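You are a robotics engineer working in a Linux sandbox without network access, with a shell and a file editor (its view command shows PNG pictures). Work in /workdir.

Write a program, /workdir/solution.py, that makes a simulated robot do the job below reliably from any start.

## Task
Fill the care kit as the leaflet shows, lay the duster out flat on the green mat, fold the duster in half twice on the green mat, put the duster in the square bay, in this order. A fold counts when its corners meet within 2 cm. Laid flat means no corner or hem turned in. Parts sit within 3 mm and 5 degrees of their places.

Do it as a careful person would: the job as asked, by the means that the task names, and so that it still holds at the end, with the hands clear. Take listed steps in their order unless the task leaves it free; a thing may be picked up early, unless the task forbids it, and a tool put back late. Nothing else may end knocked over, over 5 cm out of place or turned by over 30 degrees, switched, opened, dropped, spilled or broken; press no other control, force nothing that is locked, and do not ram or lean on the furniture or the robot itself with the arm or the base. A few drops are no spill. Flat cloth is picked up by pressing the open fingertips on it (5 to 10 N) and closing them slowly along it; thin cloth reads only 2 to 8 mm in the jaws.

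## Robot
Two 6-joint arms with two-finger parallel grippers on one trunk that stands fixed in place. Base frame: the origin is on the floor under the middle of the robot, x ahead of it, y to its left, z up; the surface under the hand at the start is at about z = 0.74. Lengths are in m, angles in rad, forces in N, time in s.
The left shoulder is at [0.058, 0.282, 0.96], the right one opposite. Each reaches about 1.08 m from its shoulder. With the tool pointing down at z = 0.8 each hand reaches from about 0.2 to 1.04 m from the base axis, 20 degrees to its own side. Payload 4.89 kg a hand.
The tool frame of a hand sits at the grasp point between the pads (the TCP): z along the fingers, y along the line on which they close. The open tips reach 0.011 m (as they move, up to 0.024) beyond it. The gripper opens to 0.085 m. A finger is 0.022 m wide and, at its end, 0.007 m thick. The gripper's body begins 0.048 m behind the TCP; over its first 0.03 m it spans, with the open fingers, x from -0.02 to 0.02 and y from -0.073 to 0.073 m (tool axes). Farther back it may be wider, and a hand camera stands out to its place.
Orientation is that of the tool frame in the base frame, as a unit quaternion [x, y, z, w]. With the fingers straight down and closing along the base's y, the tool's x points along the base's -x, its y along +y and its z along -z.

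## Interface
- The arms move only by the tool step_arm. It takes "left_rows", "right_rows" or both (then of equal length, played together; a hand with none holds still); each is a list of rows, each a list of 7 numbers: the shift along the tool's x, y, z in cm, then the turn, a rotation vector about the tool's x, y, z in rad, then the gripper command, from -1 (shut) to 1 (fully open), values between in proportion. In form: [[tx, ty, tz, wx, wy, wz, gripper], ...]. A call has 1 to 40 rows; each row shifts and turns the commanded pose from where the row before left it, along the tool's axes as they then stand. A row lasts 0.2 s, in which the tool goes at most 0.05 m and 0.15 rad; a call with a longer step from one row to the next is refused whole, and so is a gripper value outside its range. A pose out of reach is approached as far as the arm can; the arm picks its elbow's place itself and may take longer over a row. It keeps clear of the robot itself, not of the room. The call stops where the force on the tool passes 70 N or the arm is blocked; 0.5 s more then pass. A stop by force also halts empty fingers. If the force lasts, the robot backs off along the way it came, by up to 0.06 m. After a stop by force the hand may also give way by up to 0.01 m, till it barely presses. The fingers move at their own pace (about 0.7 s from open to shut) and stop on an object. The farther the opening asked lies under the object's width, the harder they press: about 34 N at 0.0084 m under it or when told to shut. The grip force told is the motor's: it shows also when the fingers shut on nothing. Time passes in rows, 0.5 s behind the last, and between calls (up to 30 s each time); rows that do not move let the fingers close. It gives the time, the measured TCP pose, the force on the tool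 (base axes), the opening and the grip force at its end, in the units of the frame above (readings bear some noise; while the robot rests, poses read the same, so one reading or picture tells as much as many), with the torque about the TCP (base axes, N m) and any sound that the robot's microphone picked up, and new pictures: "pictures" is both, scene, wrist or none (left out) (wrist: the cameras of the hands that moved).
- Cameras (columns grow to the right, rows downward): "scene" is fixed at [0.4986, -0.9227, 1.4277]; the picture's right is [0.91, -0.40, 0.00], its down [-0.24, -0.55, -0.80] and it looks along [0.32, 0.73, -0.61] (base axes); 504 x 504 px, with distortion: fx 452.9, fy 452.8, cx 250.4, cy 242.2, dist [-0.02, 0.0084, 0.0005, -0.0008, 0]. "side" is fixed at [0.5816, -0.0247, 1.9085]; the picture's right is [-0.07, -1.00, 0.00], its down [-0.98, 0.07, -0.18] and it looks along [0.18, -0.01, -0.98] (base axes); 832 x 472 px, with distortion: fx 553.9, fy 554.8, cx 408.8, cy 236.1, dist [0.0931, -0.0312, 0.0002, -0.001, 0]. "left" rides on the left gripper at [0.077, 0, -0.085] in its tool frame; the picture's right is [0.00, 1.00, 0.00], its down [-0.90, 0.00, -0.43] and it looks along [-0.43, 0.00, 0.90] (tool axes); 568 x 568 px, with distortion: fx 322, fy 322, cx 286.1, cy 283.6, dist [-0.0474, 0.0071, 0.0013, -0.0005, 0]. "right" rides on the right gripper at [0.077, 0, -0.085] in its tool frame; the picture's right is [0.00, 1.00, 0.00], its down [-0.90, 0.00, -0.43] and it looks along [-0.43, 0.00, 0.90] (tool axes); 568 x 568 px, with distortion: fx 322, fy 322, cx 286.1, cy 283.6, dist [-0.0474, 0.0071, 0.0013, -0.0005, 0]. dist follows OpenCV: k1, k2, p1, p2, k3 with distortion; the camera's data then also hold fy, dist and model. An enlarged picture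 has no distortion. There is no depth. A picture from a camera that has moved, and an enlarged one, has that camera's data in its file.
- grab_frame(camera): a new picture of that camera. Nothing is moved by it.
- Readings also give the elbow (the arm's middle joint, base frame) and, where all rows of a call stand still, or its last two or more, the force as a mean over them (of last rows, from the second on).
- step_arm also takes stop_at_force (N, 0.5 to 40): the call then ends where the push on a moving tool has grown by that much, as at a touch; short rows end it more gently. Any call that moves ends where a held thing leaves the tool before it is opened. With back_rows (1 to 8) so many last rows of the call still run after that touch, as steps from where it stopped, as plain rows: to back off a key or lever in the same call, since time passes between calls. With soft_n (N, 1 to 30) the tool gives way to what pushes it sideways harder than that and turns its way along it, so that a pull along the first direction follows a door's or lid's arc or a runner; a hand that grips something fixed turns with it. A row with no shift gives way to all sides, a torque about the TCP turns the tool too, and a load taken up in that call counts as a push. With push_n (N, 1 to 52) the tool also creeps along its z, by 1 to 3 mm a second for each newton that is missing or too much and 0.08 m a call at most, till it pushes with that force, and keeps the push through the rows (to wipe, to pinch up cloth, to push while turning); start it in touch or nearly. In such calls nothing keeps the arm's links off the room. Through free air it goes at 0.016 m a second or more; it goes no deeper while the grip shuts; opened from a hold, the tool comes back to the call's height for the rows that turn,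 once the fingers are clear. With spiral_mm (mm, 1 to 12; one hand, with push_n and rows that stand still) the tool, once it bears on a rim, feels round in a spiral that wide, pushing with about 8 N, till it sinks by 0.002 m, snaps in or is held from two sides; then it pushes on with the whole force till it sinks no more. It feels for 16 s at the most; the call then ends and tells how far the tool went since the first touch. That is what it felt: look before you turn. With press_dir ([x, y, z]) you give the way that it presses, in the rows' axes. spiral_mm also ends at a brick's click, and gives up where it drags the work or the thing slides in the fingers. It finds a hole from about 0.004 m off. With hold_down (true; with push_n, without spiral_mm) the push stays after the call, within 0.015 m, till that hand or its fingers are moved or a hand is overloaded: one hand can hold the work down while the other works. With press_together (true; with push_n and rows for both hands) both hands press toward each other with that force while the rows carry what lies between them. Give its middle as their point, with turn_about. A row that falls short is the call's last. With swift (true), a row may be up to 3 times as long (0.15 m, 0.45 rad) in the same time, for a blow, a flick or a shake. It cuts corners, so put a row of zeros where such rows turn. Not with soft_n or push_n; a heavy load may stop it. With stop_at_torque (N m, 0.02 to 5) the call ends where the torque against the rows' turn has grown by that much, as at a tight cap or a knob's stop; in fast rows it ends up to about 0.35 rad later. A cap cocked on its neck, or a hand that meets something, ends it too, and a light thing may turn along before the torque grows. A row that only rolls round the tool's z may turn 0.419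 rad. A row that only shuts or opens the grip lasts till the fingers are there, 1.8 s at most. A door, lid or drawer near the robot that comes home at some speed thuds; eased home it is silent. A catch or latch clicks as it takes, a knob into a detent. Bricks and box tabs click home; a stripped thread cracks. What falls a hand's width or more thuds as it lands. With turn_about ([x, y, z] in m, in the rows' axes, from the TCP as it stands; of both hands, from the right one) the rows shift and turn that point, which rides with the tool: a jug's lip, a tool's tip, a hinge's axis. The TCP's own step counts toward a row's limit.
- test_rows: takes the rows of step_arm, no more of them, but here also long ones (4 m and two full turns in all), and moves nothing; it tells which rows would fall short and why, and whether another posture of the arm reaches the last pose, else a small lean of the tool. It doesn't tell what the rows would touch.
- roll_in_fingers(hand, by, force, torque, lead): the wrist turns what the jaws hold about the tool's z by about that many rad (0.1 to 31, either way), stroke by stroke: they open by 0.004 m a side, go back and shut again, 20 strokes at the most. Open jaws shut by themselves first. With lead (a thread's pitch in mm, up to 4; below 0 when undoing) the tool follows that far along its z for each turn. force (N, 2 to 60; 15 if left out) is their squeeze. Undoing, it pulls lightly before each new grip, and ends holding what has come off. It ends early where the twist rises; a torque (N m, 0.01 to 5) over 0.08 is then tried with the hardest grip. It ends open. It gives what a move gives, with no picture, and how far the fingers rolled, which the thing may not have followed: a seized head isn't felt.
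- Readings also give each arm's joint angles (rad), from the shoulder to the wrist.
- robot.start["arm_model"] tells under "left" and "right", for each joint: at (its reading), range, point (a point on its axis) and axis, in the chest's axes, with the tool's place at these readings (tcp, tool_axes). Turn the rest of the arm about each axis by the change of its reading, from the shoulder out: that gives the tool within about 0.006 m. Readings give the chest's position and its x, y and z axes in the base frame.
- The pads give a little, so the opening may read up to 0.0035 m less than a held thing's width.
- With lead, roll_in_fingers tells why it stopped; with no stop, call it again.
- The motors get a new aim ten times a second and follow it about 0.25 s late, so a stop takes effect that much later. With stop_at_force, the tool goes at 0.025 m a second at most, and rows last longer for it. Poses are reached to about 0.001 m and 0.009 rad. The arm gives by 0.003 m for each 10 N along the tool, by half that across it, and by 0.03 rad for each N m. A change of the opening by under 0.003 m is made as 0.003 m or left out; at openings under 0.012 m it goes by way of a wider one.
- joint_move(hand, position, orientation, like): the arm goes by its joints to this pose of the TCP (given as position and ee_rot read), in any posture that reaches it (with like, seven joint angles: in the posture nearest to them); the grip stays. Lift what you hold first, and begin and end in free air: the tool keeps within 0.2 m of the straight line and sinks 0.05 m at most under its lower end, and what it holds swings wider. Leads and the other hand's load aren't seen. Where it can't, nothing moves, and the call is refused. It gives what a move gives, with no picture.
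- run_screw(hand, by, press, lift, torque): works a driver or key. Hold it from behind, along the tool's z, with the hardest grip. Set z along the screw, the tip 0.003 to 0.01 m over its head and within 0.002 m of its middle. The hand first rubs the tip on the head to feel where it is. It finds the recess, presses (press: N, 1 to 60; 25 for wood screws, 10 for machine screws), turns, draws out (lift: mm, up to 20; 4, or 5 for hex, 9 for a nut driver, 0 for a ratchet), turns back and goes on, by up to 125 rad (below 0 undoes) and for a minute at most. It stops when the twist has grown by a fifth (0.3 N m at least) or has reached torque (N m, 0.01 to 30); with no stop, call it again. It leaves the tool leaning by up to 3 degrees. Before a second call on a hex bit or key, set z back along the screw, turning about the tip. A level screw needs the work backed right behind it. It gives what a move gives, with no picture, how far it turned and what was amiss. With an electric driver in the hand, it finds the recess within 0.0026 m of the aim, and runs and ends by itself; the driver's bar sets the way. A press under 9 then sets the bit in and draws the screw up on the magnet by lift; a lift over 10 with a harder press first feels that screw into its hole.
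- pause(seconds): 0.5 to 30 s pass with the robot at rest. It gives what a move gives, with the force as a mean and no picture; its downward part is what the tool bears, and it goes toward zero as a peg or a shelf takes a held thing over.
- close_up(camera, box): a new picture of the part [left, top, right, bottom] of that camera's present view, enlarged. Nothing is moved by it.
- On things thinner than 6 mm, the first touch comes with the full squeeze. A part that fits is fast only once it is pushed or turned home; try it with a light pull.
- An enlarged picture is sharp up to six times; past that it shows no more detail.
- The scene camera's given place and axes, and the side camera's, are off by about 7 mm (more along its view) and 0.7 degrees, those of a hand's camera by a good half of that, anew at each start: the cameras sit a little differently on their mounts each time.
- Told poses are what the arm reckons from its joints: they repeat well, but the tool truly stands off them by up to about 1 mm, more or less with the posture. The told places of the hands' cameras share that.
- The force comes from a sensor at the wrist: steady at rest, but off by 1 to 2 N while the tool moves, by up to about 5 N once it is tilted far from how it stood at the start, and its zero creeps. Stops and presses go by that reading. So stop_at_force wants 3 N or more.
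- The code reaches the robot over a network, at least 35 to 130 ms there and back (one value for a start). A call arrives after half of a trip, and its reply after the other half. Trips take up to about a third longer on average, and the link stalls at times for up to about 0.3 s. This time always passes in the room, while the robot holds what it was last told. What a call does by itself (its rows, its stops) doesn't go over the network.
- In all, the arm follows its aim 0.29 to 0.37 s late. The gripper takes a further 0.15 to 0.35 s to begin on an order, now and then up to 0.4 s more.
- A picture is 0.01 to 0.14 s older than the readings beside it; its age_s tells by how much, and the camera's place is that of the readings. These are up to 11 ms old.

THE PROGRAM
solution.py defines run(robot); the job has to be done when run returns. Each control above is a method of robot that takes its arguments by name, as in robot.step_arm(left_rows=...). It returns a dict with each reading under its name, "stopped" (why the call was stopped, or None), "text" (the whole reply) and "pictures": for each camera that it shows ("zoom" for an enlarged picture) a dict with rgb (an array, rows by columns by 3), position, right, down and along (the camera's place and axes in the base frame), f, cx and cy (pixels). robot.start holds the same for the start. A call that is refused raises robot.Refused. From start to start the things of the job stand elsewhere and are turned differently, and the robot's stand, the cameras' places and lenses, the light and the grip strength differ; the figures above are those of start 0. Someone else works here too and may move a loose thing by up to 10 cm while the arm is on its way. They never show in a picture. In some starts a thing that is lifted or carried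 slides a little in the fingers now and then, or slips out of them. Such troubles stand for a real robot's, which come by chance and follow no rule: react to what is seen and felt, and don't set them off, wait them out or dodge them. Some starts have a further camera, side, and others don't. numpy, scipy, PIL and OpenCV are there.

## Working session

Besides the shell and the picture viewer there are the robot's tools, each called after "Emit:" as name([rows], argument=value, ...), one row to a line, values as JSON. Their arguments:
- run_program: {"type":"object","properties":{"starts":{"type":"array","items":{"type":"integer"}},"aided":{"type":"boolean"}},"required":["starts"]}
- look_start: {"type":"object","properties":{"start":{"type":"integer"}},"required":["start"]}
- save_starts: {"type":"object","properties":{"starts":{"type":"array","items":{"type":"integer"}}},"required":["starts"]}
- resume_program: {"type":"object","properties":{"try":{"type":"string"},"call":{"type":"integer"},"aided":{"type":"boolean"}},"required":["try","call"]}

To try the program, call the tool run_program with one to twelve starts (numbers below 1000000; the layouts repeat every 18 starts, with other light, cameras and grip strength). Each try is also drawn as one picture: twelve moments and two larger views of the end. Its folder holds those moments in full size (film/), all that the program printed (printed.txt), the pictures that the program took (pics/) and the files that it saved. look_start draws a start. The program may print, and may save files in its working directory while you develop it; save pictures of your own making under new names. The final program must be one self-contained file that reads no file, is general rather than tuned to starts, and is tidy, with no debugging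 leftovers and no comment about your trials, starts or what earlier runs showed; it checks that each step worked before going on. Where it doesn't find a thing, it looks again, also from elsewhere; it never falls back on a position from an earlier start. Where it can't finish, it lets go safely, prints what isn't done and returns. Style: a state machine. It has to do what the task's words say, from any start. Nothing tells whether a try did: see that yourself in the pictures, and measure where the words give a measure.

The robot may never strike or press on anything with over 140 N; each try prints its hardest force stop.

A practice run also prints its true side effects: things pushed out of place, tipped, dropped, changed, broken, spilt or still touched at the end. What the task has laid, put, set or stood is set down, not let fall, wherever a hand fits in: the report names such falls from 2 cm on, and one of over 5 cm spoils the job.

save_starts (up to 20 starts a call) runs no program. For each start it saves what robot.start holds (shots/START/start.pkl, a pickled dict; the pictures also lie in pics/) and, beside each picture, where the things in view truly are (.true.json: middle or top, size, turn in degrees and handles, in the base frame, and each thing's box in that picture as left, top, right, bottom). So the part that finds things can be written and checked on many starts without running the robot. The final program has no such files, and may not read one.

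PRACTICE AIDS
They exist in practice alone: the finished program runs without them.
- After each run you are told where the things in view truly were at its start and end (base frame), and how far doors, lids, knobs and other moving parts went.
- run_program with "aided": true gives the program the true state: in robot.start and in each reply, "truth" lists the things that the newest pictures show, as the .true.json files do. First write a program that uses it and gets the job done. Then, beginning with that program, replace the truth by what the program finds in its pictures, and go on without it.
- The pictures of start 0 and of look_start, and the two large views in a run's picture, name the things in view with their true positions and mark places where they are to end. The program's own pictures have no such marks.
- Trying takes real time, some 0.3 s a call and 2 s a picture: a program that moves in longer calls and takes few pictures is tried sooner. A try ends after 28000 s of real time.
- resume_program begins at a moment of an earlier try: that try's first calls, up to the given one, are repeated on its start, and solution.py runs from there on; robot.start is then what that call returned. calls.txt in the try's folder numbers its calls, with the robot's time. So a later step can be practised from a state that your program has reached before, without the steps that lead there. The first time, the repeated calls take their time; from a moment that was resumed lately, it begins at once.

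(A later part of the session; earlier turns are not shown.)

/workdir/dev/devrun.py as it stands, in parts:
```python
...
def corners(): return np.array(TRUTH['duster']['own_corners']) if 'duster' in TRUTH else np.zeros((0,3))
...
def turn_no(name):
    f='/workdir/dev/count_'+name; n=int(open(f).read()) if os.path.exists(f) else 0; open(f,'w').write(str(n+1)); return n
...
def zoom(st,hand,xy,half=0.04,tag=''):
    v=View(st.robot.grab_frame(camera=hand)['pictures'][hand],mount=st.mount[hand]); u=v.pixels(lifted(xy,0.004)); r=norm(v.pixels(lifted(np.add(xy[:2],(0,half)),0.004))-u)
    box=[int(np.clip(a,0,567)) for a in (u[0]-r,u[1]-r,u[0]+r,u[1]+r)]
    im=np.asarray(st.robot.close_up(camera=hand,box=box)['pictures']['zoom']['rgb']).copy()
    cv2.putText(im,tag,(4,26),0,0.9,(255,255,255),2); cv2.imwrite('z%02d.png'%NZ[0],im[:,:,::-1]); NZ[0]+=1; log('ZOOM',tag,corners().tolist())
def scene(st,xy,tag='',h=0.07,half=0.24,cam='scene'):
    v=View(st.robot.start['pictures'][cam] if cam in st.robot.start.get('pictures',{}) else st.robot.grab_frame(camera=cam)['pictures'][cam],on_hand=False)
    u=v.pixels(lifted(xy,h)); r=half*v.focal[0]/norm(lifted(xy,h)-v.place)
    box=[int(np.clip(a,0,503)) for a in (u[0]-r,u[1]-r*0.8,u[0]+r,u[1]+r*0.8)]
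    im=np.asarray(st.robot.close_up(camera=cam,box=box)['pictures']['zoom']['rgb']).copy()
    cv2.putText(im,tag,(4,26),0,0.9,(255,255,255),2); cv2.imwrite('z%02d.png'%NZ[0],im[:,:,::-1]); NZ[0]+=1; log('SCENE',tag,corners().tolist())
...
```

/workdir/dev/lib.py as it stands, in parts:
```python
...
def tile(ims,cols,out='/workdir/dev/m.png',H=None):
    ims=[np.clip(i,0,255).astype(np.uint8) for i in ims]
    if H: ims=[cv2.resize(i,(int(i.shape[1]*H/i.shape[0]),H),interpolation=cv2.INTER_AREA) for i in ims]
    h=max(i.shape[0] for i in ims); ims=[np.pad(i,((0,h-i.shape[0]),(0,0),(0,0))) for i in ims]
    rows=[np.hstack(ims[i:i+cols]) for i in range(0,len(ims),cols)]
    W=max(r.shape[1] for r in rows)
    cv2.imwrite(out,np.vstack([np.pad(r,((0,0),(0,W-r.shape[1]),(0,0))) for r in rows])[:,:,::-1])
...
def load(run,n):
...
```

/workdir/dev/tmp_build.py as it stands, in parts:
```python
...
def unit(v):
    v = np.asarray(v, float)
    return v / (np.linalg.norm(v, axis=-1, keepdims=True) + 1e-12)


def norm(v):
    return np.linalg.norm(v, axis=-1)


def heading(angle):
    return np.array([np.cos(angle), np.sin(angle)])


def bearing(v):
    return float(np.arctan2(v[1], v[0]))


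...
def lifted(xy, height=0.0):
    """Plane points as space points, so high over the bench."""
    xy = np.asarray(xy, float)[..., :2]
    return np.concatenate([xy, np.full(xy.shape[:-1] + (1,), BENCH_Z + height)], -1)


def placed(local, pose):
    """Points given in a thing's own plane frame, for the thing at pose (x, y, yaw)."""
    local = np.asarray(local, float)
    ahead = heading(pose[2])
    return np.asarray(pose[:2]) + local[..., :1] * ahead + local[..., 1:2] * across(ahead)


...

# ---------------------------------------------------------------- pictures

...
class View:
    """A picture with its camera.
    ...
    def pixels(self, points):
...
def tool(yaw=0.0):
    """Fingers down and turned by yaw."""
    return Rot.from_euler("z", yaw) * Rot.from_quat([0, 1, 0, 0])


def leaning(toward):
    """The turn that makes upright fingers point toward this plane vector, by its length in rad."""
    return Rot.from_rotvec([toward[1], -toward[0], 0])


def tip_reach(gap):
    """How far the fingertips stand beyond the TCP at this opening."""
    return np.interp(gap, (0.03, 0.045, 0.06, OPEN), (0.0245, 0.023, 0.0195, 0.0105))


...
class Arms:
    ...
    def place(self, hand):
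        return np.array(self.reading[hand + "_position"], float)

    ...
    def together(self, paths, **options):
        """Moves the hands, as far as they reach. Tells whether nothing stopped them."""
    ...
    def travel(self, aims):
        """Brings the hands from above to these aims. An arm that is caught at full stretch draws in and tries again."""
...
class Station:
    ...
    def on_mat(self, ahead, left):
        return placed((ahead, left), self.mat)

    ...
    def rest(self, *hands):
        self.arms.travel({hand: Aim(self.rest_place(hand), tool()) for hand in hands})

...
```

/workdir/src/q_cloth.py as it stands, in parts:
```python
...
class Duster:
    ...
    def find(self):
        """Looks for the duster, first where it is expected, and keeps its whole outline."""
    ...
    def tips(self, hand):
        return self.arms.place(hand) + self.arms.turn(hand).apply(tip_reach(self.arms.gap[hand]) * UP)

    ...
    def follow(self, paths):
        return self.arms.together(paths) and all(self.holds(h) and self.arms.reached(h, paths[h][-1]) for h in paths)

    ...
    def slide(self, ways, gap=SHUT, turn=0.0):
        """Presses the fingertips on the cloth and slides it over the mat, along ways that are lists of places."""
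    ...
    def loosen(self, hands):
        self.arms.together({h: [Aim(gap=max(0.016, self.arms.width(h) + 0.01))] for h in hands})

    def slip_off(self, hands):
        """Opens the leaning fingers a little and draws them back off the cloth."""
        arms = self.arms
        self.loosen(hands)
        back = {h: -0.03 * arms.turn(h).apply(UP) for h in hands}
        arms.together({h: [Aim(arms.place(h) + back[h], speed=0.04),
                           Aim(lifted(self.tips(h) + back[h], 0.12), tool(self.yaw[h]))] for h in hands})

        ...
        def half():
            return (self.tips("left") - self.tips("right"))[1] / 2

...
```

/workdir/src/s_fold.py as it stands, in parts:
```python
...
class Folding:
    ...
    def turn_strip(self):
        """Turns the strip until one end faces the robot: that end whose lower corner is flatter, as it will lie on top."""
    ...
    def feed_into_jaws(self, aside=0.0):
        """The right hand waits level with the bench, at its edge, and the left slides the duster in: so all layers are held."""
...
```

View /workdir/dev/m.png

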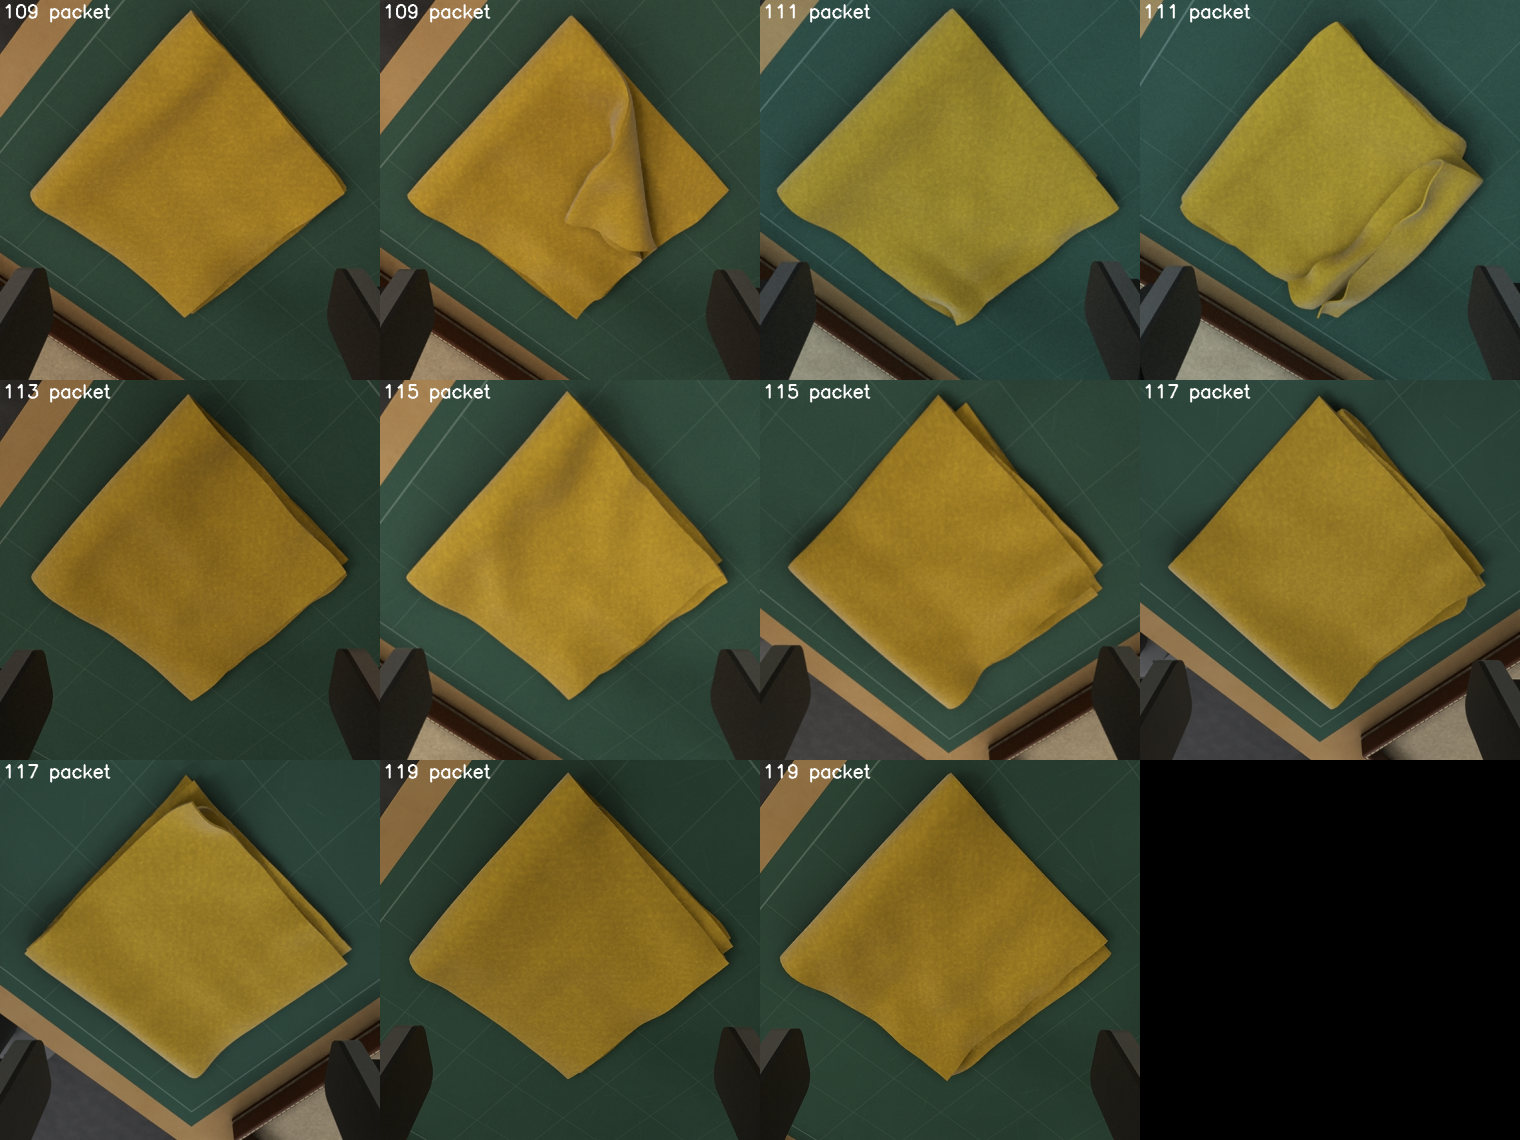

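```bash
cd /workdir; ls shots | head -3; python3 - <<'EOF'
import pickle,glob
import numpy as np
s=pickle.load(open(sorted(glob.glob('/workdir/shots/*/start.pkl'))[0],'rb'))
print(s['arm_model']['right'])
EOF
for s in 97 106 99; do grep -n -B3 -E '^check_strip' runs/060_start$s/log.txt | cut -c1-200; done; tail -3 runs/060_start106/calls.txt; ls -la --time-style=full-iso runs/061_start109/log.txt runs/061_start115/log.txt; tail -2 runs/061_start109/log.txt | cut -c1-100;  tail -2 runs/061_start115/log.txt | cut -c1-100
```

```text
0
1
10
{'at': [0.18815, 0.30578, 0.0, 1.5057, 1.8113, 1.56957, 0.18815], 'range': [[-2.96706, 2.96706], [-1.65806, 1.95477], [0.0, 0.0], [0.03491, 2.86234], [-1.15192, 4.76475], [-2.96706, 2.96706], [-3.05433, 3.05433]], 'point': [[0.06, -0.42, 0.0], [0.0342, -0.2844, 0.0], [0.0342, -0.2844, 0.0], [0.1844, -0.3892, 0.4053], [0.5584, -0.318, 0.3118], [0.5346, -0.1933, 0.3118], [0.6328, -0.1744, 0.2118]], 'axis': [[0.0, 0.0, 1.0], [-0.187, 0.9824, 0.0], [0.0, 0.0, 0.0], [-0.187, 0.9824, 0.0], [0.187, -0.9824, 0.0], [-0.9824, -0.187, 0.0002], [-0.0004, 0.0011, -1.0]], 'slides': [False, False, False, False, False, False, False], 'tcp': [0.6328, -0.1743, 0.0698], 'tool_axes': [[-1.0, 0.0, 0.0004], [0.0, 1.0, 0.0011], [-0.0004, 0.0011, -1.0]]}
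539-   #369 t=901/2127 look<look_at_corners<lac  l[0.6536, 0.0671, 0.8902] F[0.0, 0.5, -0.6] w85.3 
540-   #370 pic left tin[0.883, -0.253, 0.758] brush[0.883, -0.311, 0.761] bottle[0.883, -0.357, 0.784] slicker[0.883, -0.399, 0.776] tray[0.78, -0.32, 0.751]
541-SHAPE 13 c area 0.492 open 0.5 top 0.751 box [0.6924, -0.011, -0.0072] [147.0, 296.0] flaw 2 cuts [3, 3, 3, 3] D [293, 293, 5, 5, 297, 289] corners [[0.623, 0.137, 0.745], [0.621, -0.156, 0.741], 
542:check_strip() -> turn_strip
465-   #325 t=747/1562 look<look_at_corners<lac  l[0.731, -0.0119, 0.8898] F[-1.2, 0.1, 0.1] w85.3 
466-   #326 pic left tin[0.884, -0.353, 0.758] brush[0.883, -0.409, 0.761] bottle[0.883, -0.455, 0.784] slicker[0.883, -0.497, 0.776] tray[0.78, -0.419, 0.751]
467-SHAPE 9 c area 0.494 open 0.5 top 0.749 box [0.6924, -0.0915, -0.0032] [148.0, 295.0] flaw 2 cuts [2, 3, 2, 2] D [296, 297, 5, 4, 298, 295] corners [[0.623, 0.056, 0.741], [0.622, -0.24, 0.741], [
468:check_strip() -> turn_strip
463-   #332 t=766/1555 look<look_at_corners<lac  l[0.7367, 0.1101, 0.8893] F[0.0, 0.5, 0.1] w85.1 
464-   #333 pic left tin[0.883, -0.203, 0.758] brush[0.884, -0.261, 0.761] bottle[0.884, -0.308, 0.784] slicker[0.884, -0.349, 0.776] tray[0.78, -0.27, 0.751]
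465-SHAPE 9 c area 0.502 open 0.53 top 0.75 box [0.6973, 0.0288, 0.0062] [149.0, 297.0] flaw 2 cuts [3, 3, 3, 2] D [291, 293, 4, 4, 294, 290] corners [[0.627, -0.119, 0.744], [0.626, 0.172, 0.743], [0
466:check_strip() -> turn_strip
376 889.3 s step_arm
377 889.4 s grab_frame
378 892.2 s step_arm
-rw-r--r-- 1 agent agent 136574 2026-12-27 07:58:25.676599209 +0000 runs/061_start109/log.txt
-rw-r--r-- 1 agent agent  65231 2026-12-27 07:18:21.813611001 +0000 runs/061_start115/log.txt
ZOOM 109 packet [[0.78, -0.142, 0.744], [0.781, -0.146, 0.741], [0.778, -0.136, 0.761], [0.782, -0.1
   #750 t=2032/4688 travel<rest<withdraw  l[0.6213, 0.3893, 0.98] F[-1.7, 0.3, 0.3] w85.3 r[0.6202, 
check_bay() -> <lambda>
   #396 t=1070/2286 travel<rest<withdraw  l[0.6208, 0.3895, 0.98] F[-0.1, 0.1, 0.0] w80.4 r[0.6197, 
```

```bash
cd /workdir; cat > dev/t7.py <<'EOF'
exec(open('/workdir/dev/lib.py').read())
def slack(hand,tips,z):
    p=tips-0.2665*z-np.append(ARM_FOOT[hand],0.96); a=bearing(p)+SIDE[hand]*np.arcsin(0.134/norm(p[:2]))
    n=np.array([-np.sin(a),np.cos(a),0]); u=unit(np.cross(z,n)); q=p-0.1*u; q-=n*(q@n)
    return 0.8169-norm(q)
for y in (-0.13,-0.08,-0.04,0.0):
  for x in (0.63,0.755):
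    out=[]
    for skew in (0,0.3,0.45,0.6,0.8):
        best=0
        for lean in np.arange(0,1.5,0.02):
            z=(leaning((-lean,0))*leaning((0,skew))*tool(0)).apply(UP)
            if slack('right',np.array([x,y,0.76 if x>0.7 else 0.86]),z)>0.006: best=lean
            else: break
        out.append('%.2f'%best)
    print(y,x,out)
EOF
python3 dev/t7.py
```

```text
-0.13 0.63 ['1.10', '1.32', '1.48', '1.48', '1.48']
-0.13 0.755 ['0.62', '0.74', '0.82', '0.92', '1.08']
-0.08 0.63 ['1.00', '1.24', '1.40', '1.48', '1.48']
-0.08 0.755 ['0.54', '0.70', '0.78', '0.88', '1.06']
-0.04 0.63 ['0.92', '1.16', '1.32', '1.48', '1.48']
-0.04 0.755 ['0.48', '0.64', '0.74', '0.84', '1.02']
0.0 0.63 ['0.84', '1.08', '1.24', '1.46', '1.48']
0.0 0.755 ['0.42', '0.58', '0.68', '0.80', '0.98']
```

```bash
cd /workdir; rm -f dev/count_f2; cat > dev/f2.py <<'EOF'
def jaw(st,hand,xy,height,yaw,lean,skew,gap=SHUT,**o):
    turn=Rot.from_euler('z',yaw)*leaning((lean,0))*leaning((0,-SIDE[hand]*skew))*tool(SIDE[hand]*np.pi/2)
    return Aim(lifted(xy,height)-turn.apply(tip_reach(gap)*UP),turn,gap,**o)
def report(fo,tag):
    du=fo.duster; st=fo.station; du.find(); K=corners()
    log('RESULT',tag,K.tolist()); D=norm(K[:,None]-K)
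    print('RESULT',tag,'3D %.0f xy %.0f'%(1000*D.max(),1000*norm(K[:,None,:2]-K[:,:2]).max()),np.round(1000*(K-np.append(K[np.argmin(K[:,2]),:2],0.741))).tolist(),np.round(2000*du.shape.half))
    zoom(st,HANDS[int(du.shape.middle[1]<0)],du.shape.middle,0.12,tag)
def single(fo,P,tag):
    du=fo.duster; st=fo.station; ahead=heading(st.mat[2]); fo.strip=2*du.shape.half
    start,span=st.edge-0.069,fo.strip[0]-2*BITE
    fo.feed_into_jaws(0.0)
    def aim(x,h,lean,**o): return du.aim('right',st.on_mat(start+x,fo.lane),h,lean*ahead,**o)
    for k,part in enumerate(P['arc'](span)):
        du.follow({'right':[aim(*p,speed=0.06) for p in part]})
        scene(st,du.tips('right')[:2],'%s.%d'%(tag,k),h=0.05,half=0.16)
    du.slip_off(['right']); du.expected=st.on_mat(start+span-0.035,fo.lane)
    report(fo,tag)
def double(fo,P,tag):
    du=fo.duster; st=fo.station; arms=du.arms; sh=du.shape; yaw=st.mat[2]; skew=P['skew']; over=P.get('over',0.034)
    lane=np.clip(-st.mat[1],-0.075,0.08); st.rest('right'); du.yaw['left']=sh.pose[2]-np.pi/2
    du.slide({'left':np.linspace(placed((0.09-sh.half[0],0),sh.pose),st.on_mat(st.edge-over+0.09,lane),3)},gap=0.08,turn=yaw-sh.pose[2])
    L=2*sh.half[0]; du.expected=st.on_mat(-0.1,lane); sh=du.find(); scene(st,st.on_mat(st.edge,lane),tag+' over',h=0.0,half=0.16)
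    end=np.append(placed((sh.half[0]-L,0),sh.pose),sh.pose[2]); mouth=placed(st.on_mat(st.edge,lane)-end[:2],(0,0,-end[2]))[0]-0.003-0.011*np.sin(skew)
    log('END',end,'bite',mouth); w=sh.half[1]-P.get('inset',0.028)
    def both(x,h,lean,**o): return {hd:jaw(st,hd,placed((x,SIDE[hd]*w),end),h,end[2],lean,skew,**o) for hd in HANDS}
    def go(*pts,**o):
        A=[both(*p,**o) for p in pts]; return {hd:[a[hd] for a in A] for hd in HANDS}
    st.rest(*HANDS)
    if not arms.travel(both(mouth-0.045,0.0,1.5,gap=0.045)): print('travel failed'); scene(st,end[:2],'fail',half=0.4); return
    arms.together(go((mouth,0.0,1.5),gap=0.045,speed=CREEP),stop_at_force=4)
    arms.together({hd:[both(mouth,0.002,1.5,gap=g,rows=2)[hd] for g in (0.026,0.012)]+[Aim(gap=SHUT,rows=3)] for hd in HANDS})
    scene(st,end[:2],tag+' held',h=0.02,half=0.25)
    start,span=mouth-0.06,L-2*mouth
    for k,part in enumerate(P['arc'](span)):
        du.follow(go(*[(start+x,h,l) for x,h,l in part],speed=0.06))
        scene(st,du.tips('right')[:2],'%s.%d'%(tag,k),h=0.05,half=0.2)
    du.loosen(HANDS)
    arms.together({hd:[Aim(arms.place(hd)-0.035*arms.turn(hd).apply(UP),speed=0.04),Aim(lifted(du.tips(hd)-0.035*arms.turn(hd).apply(UP)+(0,SIDE[hd]*0.1,0),0.14),tool(SIDE[hd]*np.pi/2))] for hd in HANDS})
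    du.expected=placed((start+span-0.035,0),end)
    report(fo,tag)
EOF
cat > dev/exp.py <<'EOF'
exec(open('/workdir/dev/f2.py').read())
VAR=[
 (single,dict(arc=lambda s:[[(0.003,0.012,1.25),(0.1*s,0.25*s,0.55),(0.28*s,0.44*s,-0.2)],[(0.48*s,0.47*s,-0.85)],[(0.8*s,0.25*s,-0.6)],[(s+0.009,0.02,-0.45),(s+0.009,0.012,-0.45)]])),
 (double,dict(skew=0.65,arc=lambda s:[[(0.003,0.012,1.3),(0.15*s,0.25*s,0.75),(0.48*s,0.48*s,-0.2)],[(0.8*s,0.25*s,-0.8)],[(s+0.005,0.025,-0.8),(s+0.005,0.016,-0.8)]])),
]
def run(robot):
    k=turn_no('f2'); f,P=VAR[k%len(VAR)]
    st,du,sp,fo=job(robot,'060_start106'); du.expected=st.on_mat(-0.08,0.0); du.find(); fo.open_side=P.get('side',1.0); fo.turn_strip()
    f(fo,P,'v%d'%k)
EOF
```

```text
(no output)
```

Emit:
resume_program(try="060_start106", call=326, aided=true)

```text
start 106: the program ran to its end; ended at 829 s after 38 calls; force stops 0; side effects: none; picture: runs/062_start106/film.png
truly, at the start (base frame, m): wax tin middle [0.688, 0.094, 0.753], turned -40.0 degrees; horsehair brush middle [0.665, 0.326, 0.756], turned -100.0 degrees; balm bottle middle [0.746, 0.391, 0.779], turned -36.0 degrees; edge slicker middle [0.801, 0.233, 0.771], turned -13.0 degrees; duster middle [0.927, 0.148, 0.759], its own corners [[0.879, 0.251, 0.741], [0.914, 0.148, 0.741], [1.045, 0.085, 0.747], [0.855, 0.149, 0.741]], 25% lying open; green mat top [0.79, -0.11, 0.74], turned -90.0 degrees; square bay top [0.738, -0.42, 0.745], turned -90.0 degrees; door lever middle [0.389, 0.672, 1.021], turned to -0.0 degrees (shut 0.0, open 40.0); care kit tray middle [0.78, -0.42, 0.751], turned -90.0 degrees
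truly, at the end (base frame, m): wax tin middle [0.884, -0.353, 0.758], turned -42.0 degrees; horsehair brush middle [0.883, -0.409, 0.761], turned -90.0 degrees; balm bottle middle [0.883, -0.455, 0.784], turned -36.0 degrees; edge slicker middle [0.883, -0.497, 0.776], turned -11.0 degrees; duster middle [0.709, -0.076, 0.745], its own corners [[0.782, -0.01, 0.741], [0.727, -0.072, 0.745], [0.782, -0.011, 0.749], [0.781, -0.011, 0.746]], 26% lying open; green mat top [0.79, -0.11, 0.74], turned -90.0 degrees; square bay top [0.738, -0.419, 0.745], turned -90.0 degrees
truly, parts that move: door lever turns from 0 (shut) to 40 (open) degrees: -0 at the start, -0 to -0 on the way, -0 at the end
RESULT v0 3D 83 xy 83 [[0.0, 0.0, 0.0], [-55.0, -62.0, 4.0], [0.0, -1.0, 8.0], [-1.0, -1.0, 5.0]] [149. 151.]
```

Emit:
resume_program(try="060_start106", call=326, aided=true)

```text
start 106: the program ran to its end; ended at 818 s after 27 calls; force stops 0; side effects: none; picture: runs/063_start106/film.png
truly, at the start (base frame, m): wax tin middle [0.688, 0.094, 0.753], turned -40.0 degrees; horsehair brush middle [0.665, 0.326, 0.756], turned -100.0 degrees; balm bottle middle [0.746, 0.391, 0.779], turned -36.0 degrees; edge slicker middle [0.801, 0.233, 0.771], turned -13.0 degrees; duster middle [0.927, 0.148, 0.759], its own corners [[0.879, 0.251, 0.741], [0.914, 0.148, 0.741], [1.045, 0.085, 0.747], [0.855, 0.149, 0.741]], 25% lying open; green mat top [0.79, -0.11, 0.74], turned -90.0 degrees; square bay top [0.738, -0.42, 0.745], turned -90.0 degrees; door lever middle [0.389, 0.672, 1.021], turned to -0.0 degrees (shut 0.0, open 40.0); care kit tray middle [0.78, -0.42, 0.751], turned -90.0 degrees
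truly, at the end (base frame, m): wax tin middle [0.884, -0.353, 0.758], turned -42.0 degrees; horsehair brush middle [0.883, -0.409, 0.761], turned -90.0 degrees; balm bottle middle [0.883, -0.455, 0.784], turned -36.0 degrees; edge slicker middle [0.883, -0.497, 0.776], turned -11.0 degrees; duster middle [0.691, -0.029, 0.739], its own corners [[0.837, 0.036, 0.741], [0.579, 0.037, 0.708], [0.56, 0.039, 0.709], [0.836, 0.035, 0.746]], 48% lying open; green mat top [0.79, -0.11, 0.74], turned -90.0 degrees; square bay top [0.738, -0.419, 0.745], turned -90.0 degrees
truly, parts that move: door lever turns from 0 (shut) to 40 (open) degrees: -0 at the start, -0 to -0 on the way, -0 at the end
travel failed
```

```bash
cd /workdir; tail -12 runs/063_start106/log.txt | cut -c1-330; cat > dev/zs.py <<'EOF'
exec(open('/workdir/dev/lib.py').read())
fs=[f for r in sys.argv[3:] for f in sorted(glob.glob('/workdir/runs/%s_start*/z*.png'%r))]
tile([cv2.imread(f)[:,:,::-1] for f in fs],int(sys.argv[2]),H=int(sys.argv[1]))
EOF
python3 dev/zs.py 380 4 062 063
```

```text
   #20 pic scene tin[0.884, -0.353, 0.758] brush[0.883, -0.409, 0.761] bottle[0.883, -0.455, 0.784] slicker[0.883, -0.497, 0.776]
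SCENE v1 over [[0.837, 0.036, 0.741], [0.579, 0.037, 0.708], [0.56, 0.039, 0.709], [0.836, 0.035, 0.746]]
END [ 0.5403 -0.0295 -0.0152] bite 0.023897566380390253
   #22 t=806/107 travel<rest<double  l[0.6209, 0.289, 0.9801] F[-0.6, 0.0, 0.7] w80.3 r[0.6204, -0.5106, 0.9774] F[-0.3, -0.1, 0.6] w85.3 
   #23 t=811/111 travel<double  l[0.5022, 0.0323, 0.8756] F[0.6, -1.4, -2.0] w45.2 r[0.5037, -0.1027, 0.88] F[-5.4, -0.5, 3.0] w45.2 
   TEXT right hand out of reach, approached as far as the arm can: row 19 (row 19: joint 4 at its end (1 is at the shoulder); short by 0.015 m and 0.105 rad)
   #24 t=812/112 travel<double  l[0.4979, 0.0362, 0.8801] F[1.0, -1.5, -1.7] w45.2 r[0.4984, -0.106, 0.8843] F[-5.4, 0.1, 2.2] w45.2 
   TEXT left hand out of reach, approached as far as the arm can: row 1 (row 1: joint 4 at its end (1 is at the shoulder); short by 0.019 m and 0.017 rad)
   #25 t=817/117 travel<double  l[0.5024, 0.0294, 0.875] F[0.6, -1.3, -1.8] w45.2 r[0.5007, -0.0894, 0.8754] F[-5.6, -0.6, 1.9] w45.2 
   TEXT right hand out of reach, approached as far as the arm can: row 23 (row 23: joint 4 at its end (1 is at the shoulder); short by 0.001 m and 0.105 rad)
   #26 pic scene tin[0.884, -0.353, 0.758] brush[0.883, -0.409, 0.761] bottle[0.883, -0.455, 0.784] slicker[0.883, -0.497, 0.776]
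SCENE fail [[0.837, 0.036, 0.741], [0.579, 0.037, 0.708], [0.56, 0.039, 0.709], [0.836, 0.035, 0.746]]
```

View /workdir/dev/m.png

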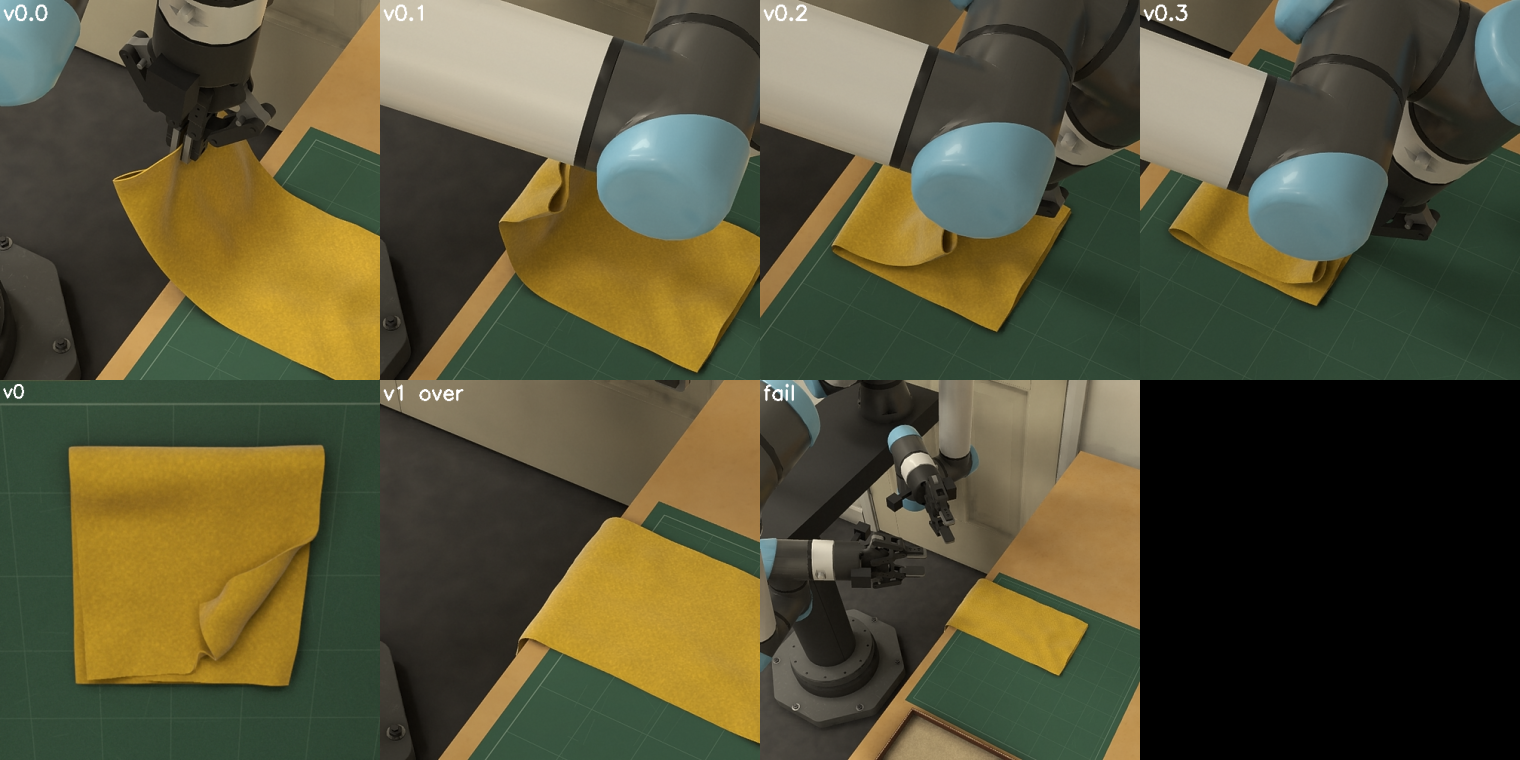

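```bash
cd /workdir; rm -f dev/count_f2; cat >> dev/f2.py <<'EOF'
def watch(st,xy):
    turn=leaning((0,-0.6))*tool(-np.pi/2); st.arms.travel({'left':Aim(lifted(np.add(xy,(0,0.2)),0.1),turn,OPEN)})
def peek(st,p,tag,half=0.11):
    v=View(st.robot.grab_frame(camera='left')['pictures']['left'],mount=st.mount['left']); u=v.pixels(p); r=half*v.focal[0]/norm(p-v.place)
    box=[int(np.clip(a,0,567)) for a in (u[0]-r,u[1]-r,u[0]+r,u[1]+r)]
    im=v.rgb[box[1]:box[3],box[0]:box[2]].astype(np.uint8); im=cv2.resize(im,(380,380),interpolation=cv2.INTER_CUBIC)
    cv2.putText(im,tag,(4,26),0,0.9,(255,255,255),2); cv2.imwrite('z%02d.png'%NZ[0],im[:,:,::-1]); NZ[0]+=1
    K=corners(); t=np.array(st.arms.place('right'))+st.arms.turn('right').apply(0.0245*UP); near=K[np.argsort(norm(K-t))[:2]] if len(K) else K
    log('PEEK',tag,np.round(1000*(K-t)).tolist())
def single(fo,P,tag):
    du=fo.duster; st=fo.station; ahead=heading(st.mat[2]); fo.strip=2*du.shape.half; aside=P.get('aside',0.0)*fo.open_side
    start,span=st.edge-0.069,fo.strip[0]-2*BITE
    fo.feed_into_jaws(aside)
    if P.get('watch',1): watch(st,st.on_mat(-0.16,fo.lane)); peek(st,du.tips('right')+(0,0.05,0),tag+' held')
    def aim(x,h,lean,**o): return du.aim('right',st.on_mat(start+x,fo.lane+aside),h,lean*ahead,**o)
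    for k,part in enumerate(P['arc'](span)):
        du.follow({'right':[aim(*p,speed=P.get('speed',0.06)) for p in part]})
        if P.get('watch',1): peek(st,du.tips('right')+(0,0.05,-0.02),'%s.%d'%(tag,k))
    du.slip_off(['right']); du.expected=st.on_mat(start+span-0.035,fo.lane)
    report(fo,tag)
EOF
cat > dev/exp.py <<'EOF'
exec(open('/workdir/dev/f2.py').read())
VAR=[
 (single,dict(arc=lambda s:[[(0.003,0.012,1.25)],[(0.18*s,0.27*s,0.75)],[(0.34*s,0.385*s,0.37)],[(0.5*s,0.5*s,0.0)],[(0.8*s,0.25*s,-0.35)],[(s+0.009,0.02,-0.35),(s+0.009,0.011,-0.35)]])),
]
def run(robot):
    k=turn_no('f2'); f,P=VAR[k%len(VAR)]
    st,du,sp,fo=job(robot,'060_start106'); du.expected=st.on_mat(-0.08,0.0); du.find(); fo.open_side=P.get('side',1.0); fo.turn_strip()
    f(fo,P,'v%d'%k)
EOF
```

```text
(no output)
```

Emit:
resume_program(try="060_start106", call=326, aided=true)

```text
start 106: the program ran to its end; ended at 839 s after 41 calls; force stops 0; side effects: none; picture: runs/064_start106/film.png
truly, at the start (base frame, m): wax tin middle [0.688, 0.094, 0.753], turned -40.0 degrees; horsehair brush middle [0.665, 0.326, 0.756], turned -100.0 degrees; balm bottle middle [0.746, 0.391, 0.779], turned -36.0 degrees; edge slicker middle [0.801, 0.233, 0.771], turned -13.0 degrees; duster middle [0.927, 0.148, 0.759], its own corners [[0.879, 0.251, 0.741], [0.914, 0.148, 0.741], [1.045, 0.085, 0.747], [0.855, 0.149, 0.741]], 25% lying open; green mat top [0.79, -0.11, 0.74], turned -90.0 degrees; square bay top [0.738, -0.42, 0.745], turned -90.0 degrees; door lever middle [0.389, 0.672, 1.021], turned to -0.0 degrees (shut 0.0, open 40.0); care kit tray middle [0.78, -0.42, 0.751], turned -90.0 degrees
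truly, at the end (base frame, m): wax tin middle [0.884, -0.353, 0.758], turned -42.0 degrees; horsehair brush middle [0.883, -0.409, 0.761], turned -90.0 degrees; balm bottle middle [0.883, -0.455, 0.784], turned -36.0 degrees; edge slicker middle [0.883, -0.497, 0.776], turned -11.0 degrees; duster middle [0.709, -0.076, 0.744], its own corners [[0.78, -0.009, 0.741], [0.711, -0.048, 0.745], [0.784, -0.012, 0.748], [0.78, -0.009, 0.746]], 26% lying open; green mat top [0.79, -0.11, 0.74], turned -90.0 degrees; square bay top [0.738, -0.419, 0.745], turned -90.0 degrees; door lever middle [0.389, 0.672, 1.021], turned to -0.0 degrees (shut 0.0, open 40.0)
truly, parts that move: door lever turns from 0 (shut) to 40 (open) degrees: -0 at the start, -0 to -0 on the way, -0 at the end
RESULT v0 3D 81 xy 81 [[0.0, 0.0, 0.0], [-69.0, -39.0, 4.0], [4.0, -3.0, 7.0], [0.0, 0.0, 5.0]] [150. 151.]
```

```bash
cd /workdir; grep -E 'PEEK|TEXT' runs/064_start106/log.txt | cut -c1-200; python3 dev/zs.py 380 4 064
```

```text
PEEK v0 held [[268.0, 70.0, -1.0], [9.0, 59.0, -30.0], [-22.0, 65.0, -19.0], [267.0, 69.0, 4.0]]
PEEK v0.0 [[272.0, 72.0, -11.0], [2.0, 35.0, -41.0], [-24.0, 59.0, -26.0], [271.0, 72.0, -6.0]]
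PEEK v0.1 [[232.0, 71.0, -63.0], [-26.0, 35.0, -34.0], [-42.0, 45.0, -11.0], [231.0, 71.0, -58.0]]
PEEK v0.2 [[196.0, 71.0, -91.0], [-7.0, 13.0, -46.0], [-37.0, 43.0, 2.0], [195.0, 71.0, -86.0]]
PEEK v0.3 [[157.0, 71.0, -117.0], [-16.0, 16.0, -44.0], [-8.0, 68.0, 23.0], [156.0, 71.0, -112.0]]
PEEK v0.4 [[87.0, 72.0, -57.0], [-29.0, 30.0, -41.0], [35.0, 64.0, 8.0], [86.0, 72.0, -52.0]]
PEEK v0.5 [[29.0, 70.0, -10.0], [-46.0, 44.0, -5.0], [30.0, 66.0, 12.0], [29.0, 70.0, -5.0]]
```

View /workdir/dev/m.png

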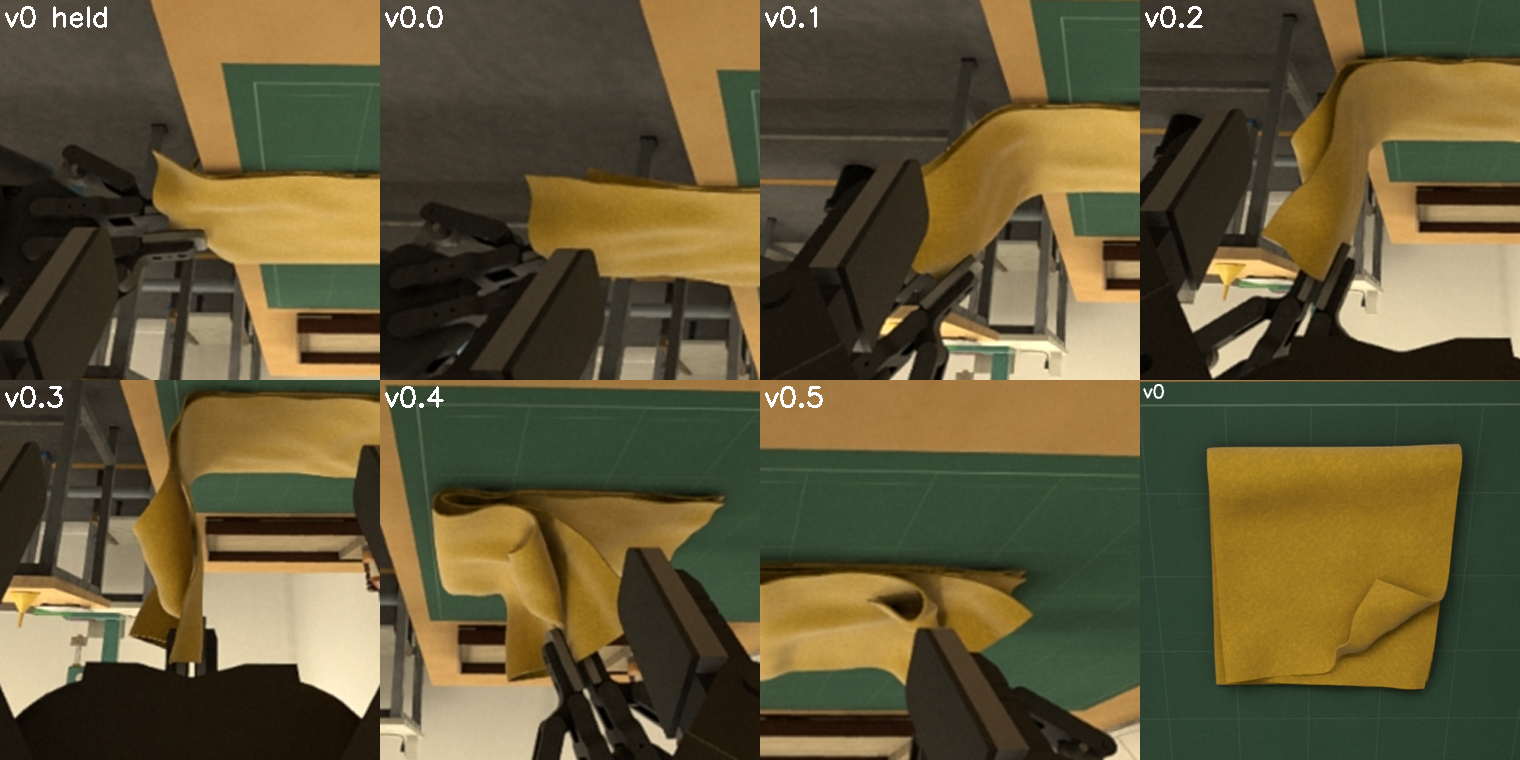

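```bash
cd /workdir; rm -f dev/count_f2; sed -i 's/im=v.rgb\[box\[1\]:box\[3\],box\[0\]:box\[2\]\].astype(np.uint8)/im=v.rgb[box[1]:box[3],box[0]:box[2]][::-1].astype(np.uint8)/; s/np.add(xy,(0,0.2)),0.1)/np.add(xy,(-0.02,0.2)),0.06)/' dev/f2.py; cat > dev/exp.py <<'EOF'
exec(open('/workdir/dev/f2.py').read())
A1=lambda s:[[(0.065,0.008,1.2),(0.067,0.014,0.5),(0.069,0.018,-0.1)],[(0.003,0.018,-0.1)],[(0.18*s,0.3*s,-0.1)],[(0.5*s,0.5*s,-0.15)],[(0.8*s,0.25*s,-0.4)],[(s+0.009,0.02,-0.4),(s+0.009,0.011,-0.4)]]
VAR=[
 (single,dict(arc=A1)),
 (single,dict(arc=A1,aside=0.01)),
]
def run(robot):
    k=turn_no('f2'); f,P=VAR[k%len(VAR)]
    st,du,sp,fo=job(robot,'060_start106'); du.expected=st.on_mat(-0.08,0.0); du.find(); fo.open_side=P.get('side',1.0); fo.turn_strip()
    f(fo,P,'v%d'%k)
EOF
```

```text
(no output)
```

Emit:
resume_program(try="060_start106", call=326, aided=true)

```text
start 106: the program ran to its end; ended at 840 s after 41 calls; force stops 0; side effects: none; picture: runs/065_start106/film.png
truly, at the start (base frame, m): wax tin middle [0.688, 0.094, 0.753], turned -40.0 degrees; horsehair brush middle [0.665, 0.326, 0.756], turned -100.0 degrees; balm bottle middle [0.746, 0.391, 0.779], turned -36.0 degrees; edge slicker middle [0.801, 0.233, 0.771], turned -13.0 degrees; duster middle [0.927, 0.148, 0.759], its own corners [[0.879, 0.251, 0.741], [0.914, 0.148, 0.741], [1.045, 0.085, 0.747], [0.855, 0.149, 0.741]], 25% lying open; green mat top [0.79, -0.11, 0.74], turned -90.0 degrees; square bay top [0.738, -0.42, 0.745], turned -90.0 degrees; door lever middle [0.389, 0.672, 1.021], turned to -0.0 degrees (shut 0.0, open 40.0); care kit tray middle [0.78, -0.42, 0.751], turned -90.0 degrees
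truly, at the end (base frame, m): wax tin middle [0.884, -0.353, 0.758], turned -42.0 degrees; horsehair brush middle [0.883, -0.409, 0.761], turned -90.0 degrees; balm bottle middle [0.883, -0.455, 0.784], turned -36.0 degrees; edge slicker middle [0.883, -0.497, 0.776], turned -11.0 degrees; duster middle [0.708, -0.077, 0.745], its own corners [[0.769, -0.008, 0.741], [0.77, -0.022, 0.77], [0.788, -0.012, 0.742], [0.77, -0.008, 0.743]], 27% lying open; green mat top [0.79, -0.11, 0.74], turned -90.0 degrees; square bay top [0.738, -0.419, 0.745], turned -90.0 degrees; door lever middle [0.389, 0.672, 1.021], turned to -0.0 degrees (shut 0.0, open 40.0)
truly, parts that move: door lever turns from 0 (shut) to 40 (open) degrees: -0 at the start, -0 to -0 on the way, -0 at the end
RESULT v0 3D 35 xy 21 [[0.0, 0.0, 0.0], [1.0, -14.0, 29.0], [19.0, -4.0, 1.0], [1.0, 0.0, 2.0]] [151. 150.]
```

Emit:
resume_program(try="060_start106", call=326, aided=true)

```text
start 106: the program ran to its end; ended at 840 s after 41 calls; force stops 0; side effects: none; picture: runs/066_start106/film.png
truly, at the start (base frame, m): wax tin middle [0.688, 0.094, 0.753], turned -40.0 degrees; horsehair brush middle [0.665, 0.326, 0.756], turned -100.0 degrees; balm bottle middle [0.746, 0.391, 0.779], turned -36.0 degrees; edge slicker middle [0.801, 0.233, 0.771], turned -13.0 degrees; duster middle [0.927, 0.148, 0.759], its own corners [[0.879, 0.251, 0.741], [0.914, 0.148, 0.741], [1.045, 0.085, 0.747], [0.855, 0.149, 0.741]], 25% lying open; green mat top [0.79, -0.11, 0.74], turned -90.0 degrees; square bay top [0.738, -0.42, 0.745], turned -90.0 degrees; door lever middle [0.389, 0.672, 1.021], turned to -0.0 degrees (shut 0.0, open 40.0); care kit tray middle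 [0.78, -0.42, 0.751], turned -90.0 degrees
truly, at the end (base frame, m): wax tin middle [0.884, -0.353, 0.758], turned -42.0 degrees; horsehair brush middle [0.883, -0.409, 0.761], turned -90.0 degrees; balm bottle middle [0.883, -0.455, 0.784], turned -36.0 degrees; edge slicker middle [0.883, -0.497, 0.776], turned -11.0 degrees; duster middle [0.7, -0.074, 0.745], its own corners [[0.754, 0.001, 0.741], [0.775, -0.023, 0.765], [0.783, -0.013, 0.741], [0.754, 0.001, 0.746]], 28% lying open; green mat top [0.79, -0.11, 0.74], turned -90.0 degrees; square bay top [0.738, -0.419, 0.745], turned -90.0 degrees; door lever middle [0.389, 0.672, 1.021], turned to -0.0 degrees (shut 0.0, open 40.0)
truly, parts that move: door lever turns from 0 (shut) to 40 (open) degrees: -0 at the start, -0 to -0 on the way, -0 at the end
RESULT v1 3D 40 xy 32 [[0.0, 0.0, 0.0], [21.0, -24.0, 24.0], [29.0, -14.0, 0.0], [0.0, 0.0, 5.0]] [154. 154.]
```

```bash
cd /workdir; grep -hE 'PEEK|TEXT' runs/06[56]_start106/log.txt | sed 's/\.0,/,/g; s/\.0\]/]/g' | cut -c1-200; python3 dev/zs.py 240 8 065 066
```

```text
PEEK v0 held [[267, 70, -1], [9, 58, -31], [-26, 65, -17], [266, 69, 4]]
PEEK v0.0 [[264, 70, -17], [-10, 37, -30], [-20, 63, 24], [263, 69, -12]]
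PEEK v0.1 [[263, 71, -17], [-6, 28, -31], [-19, 64, 25], [262, 70, -12]]
PEEK v0.2 [[224, 71, -70], [-27, 30, -27], [-15, 65, 26], [223, 70, -65]]
PEEK v0.3 [[148, 71, -117], [-28, 33, -26], [49, 43, 15], [147, 70, -112]]
PEEK v0.4 [[77, 70, -59], [-26, 35, -25], [46, 53, 7], [76, 69, -54]]
PEEK v0.5 [[19, 71, -10], [-37, 44, -6], [32, 64, 15], [19, 70, -5]]
PEEK v1 held [[265, 61, -2], [-8, 33, -29], [-25, 49, -19], [264, 60, 3]]
PEEK v1.0 [[249, 65, -16], [-29, 31, 13], [-16, 48, 31], [248, 64, -12]]
PEEK v1.1 [[245, 71, -17], [-29, 32, 10], [-11, 50, 31], [244, 70, -13]]
PEEK v1.2 [[207, 71, -70], [-27, 34, 6], [-9, 53, 29], [207, 70, -66]]
PEEK v1.3 [[130, 71, -117], [-27, 35, 6], [12, 56, 27], [130, 70, -113]]
PEEK v1.4 [[60, 71, -58], [-23, 36, 8], [30, 52, 17], [60, 70, -54]]
PEEK v1.5 [[4, 71, -10], [-22, 38, 13], [25, 55, 19], [4, 70, -4]]
```

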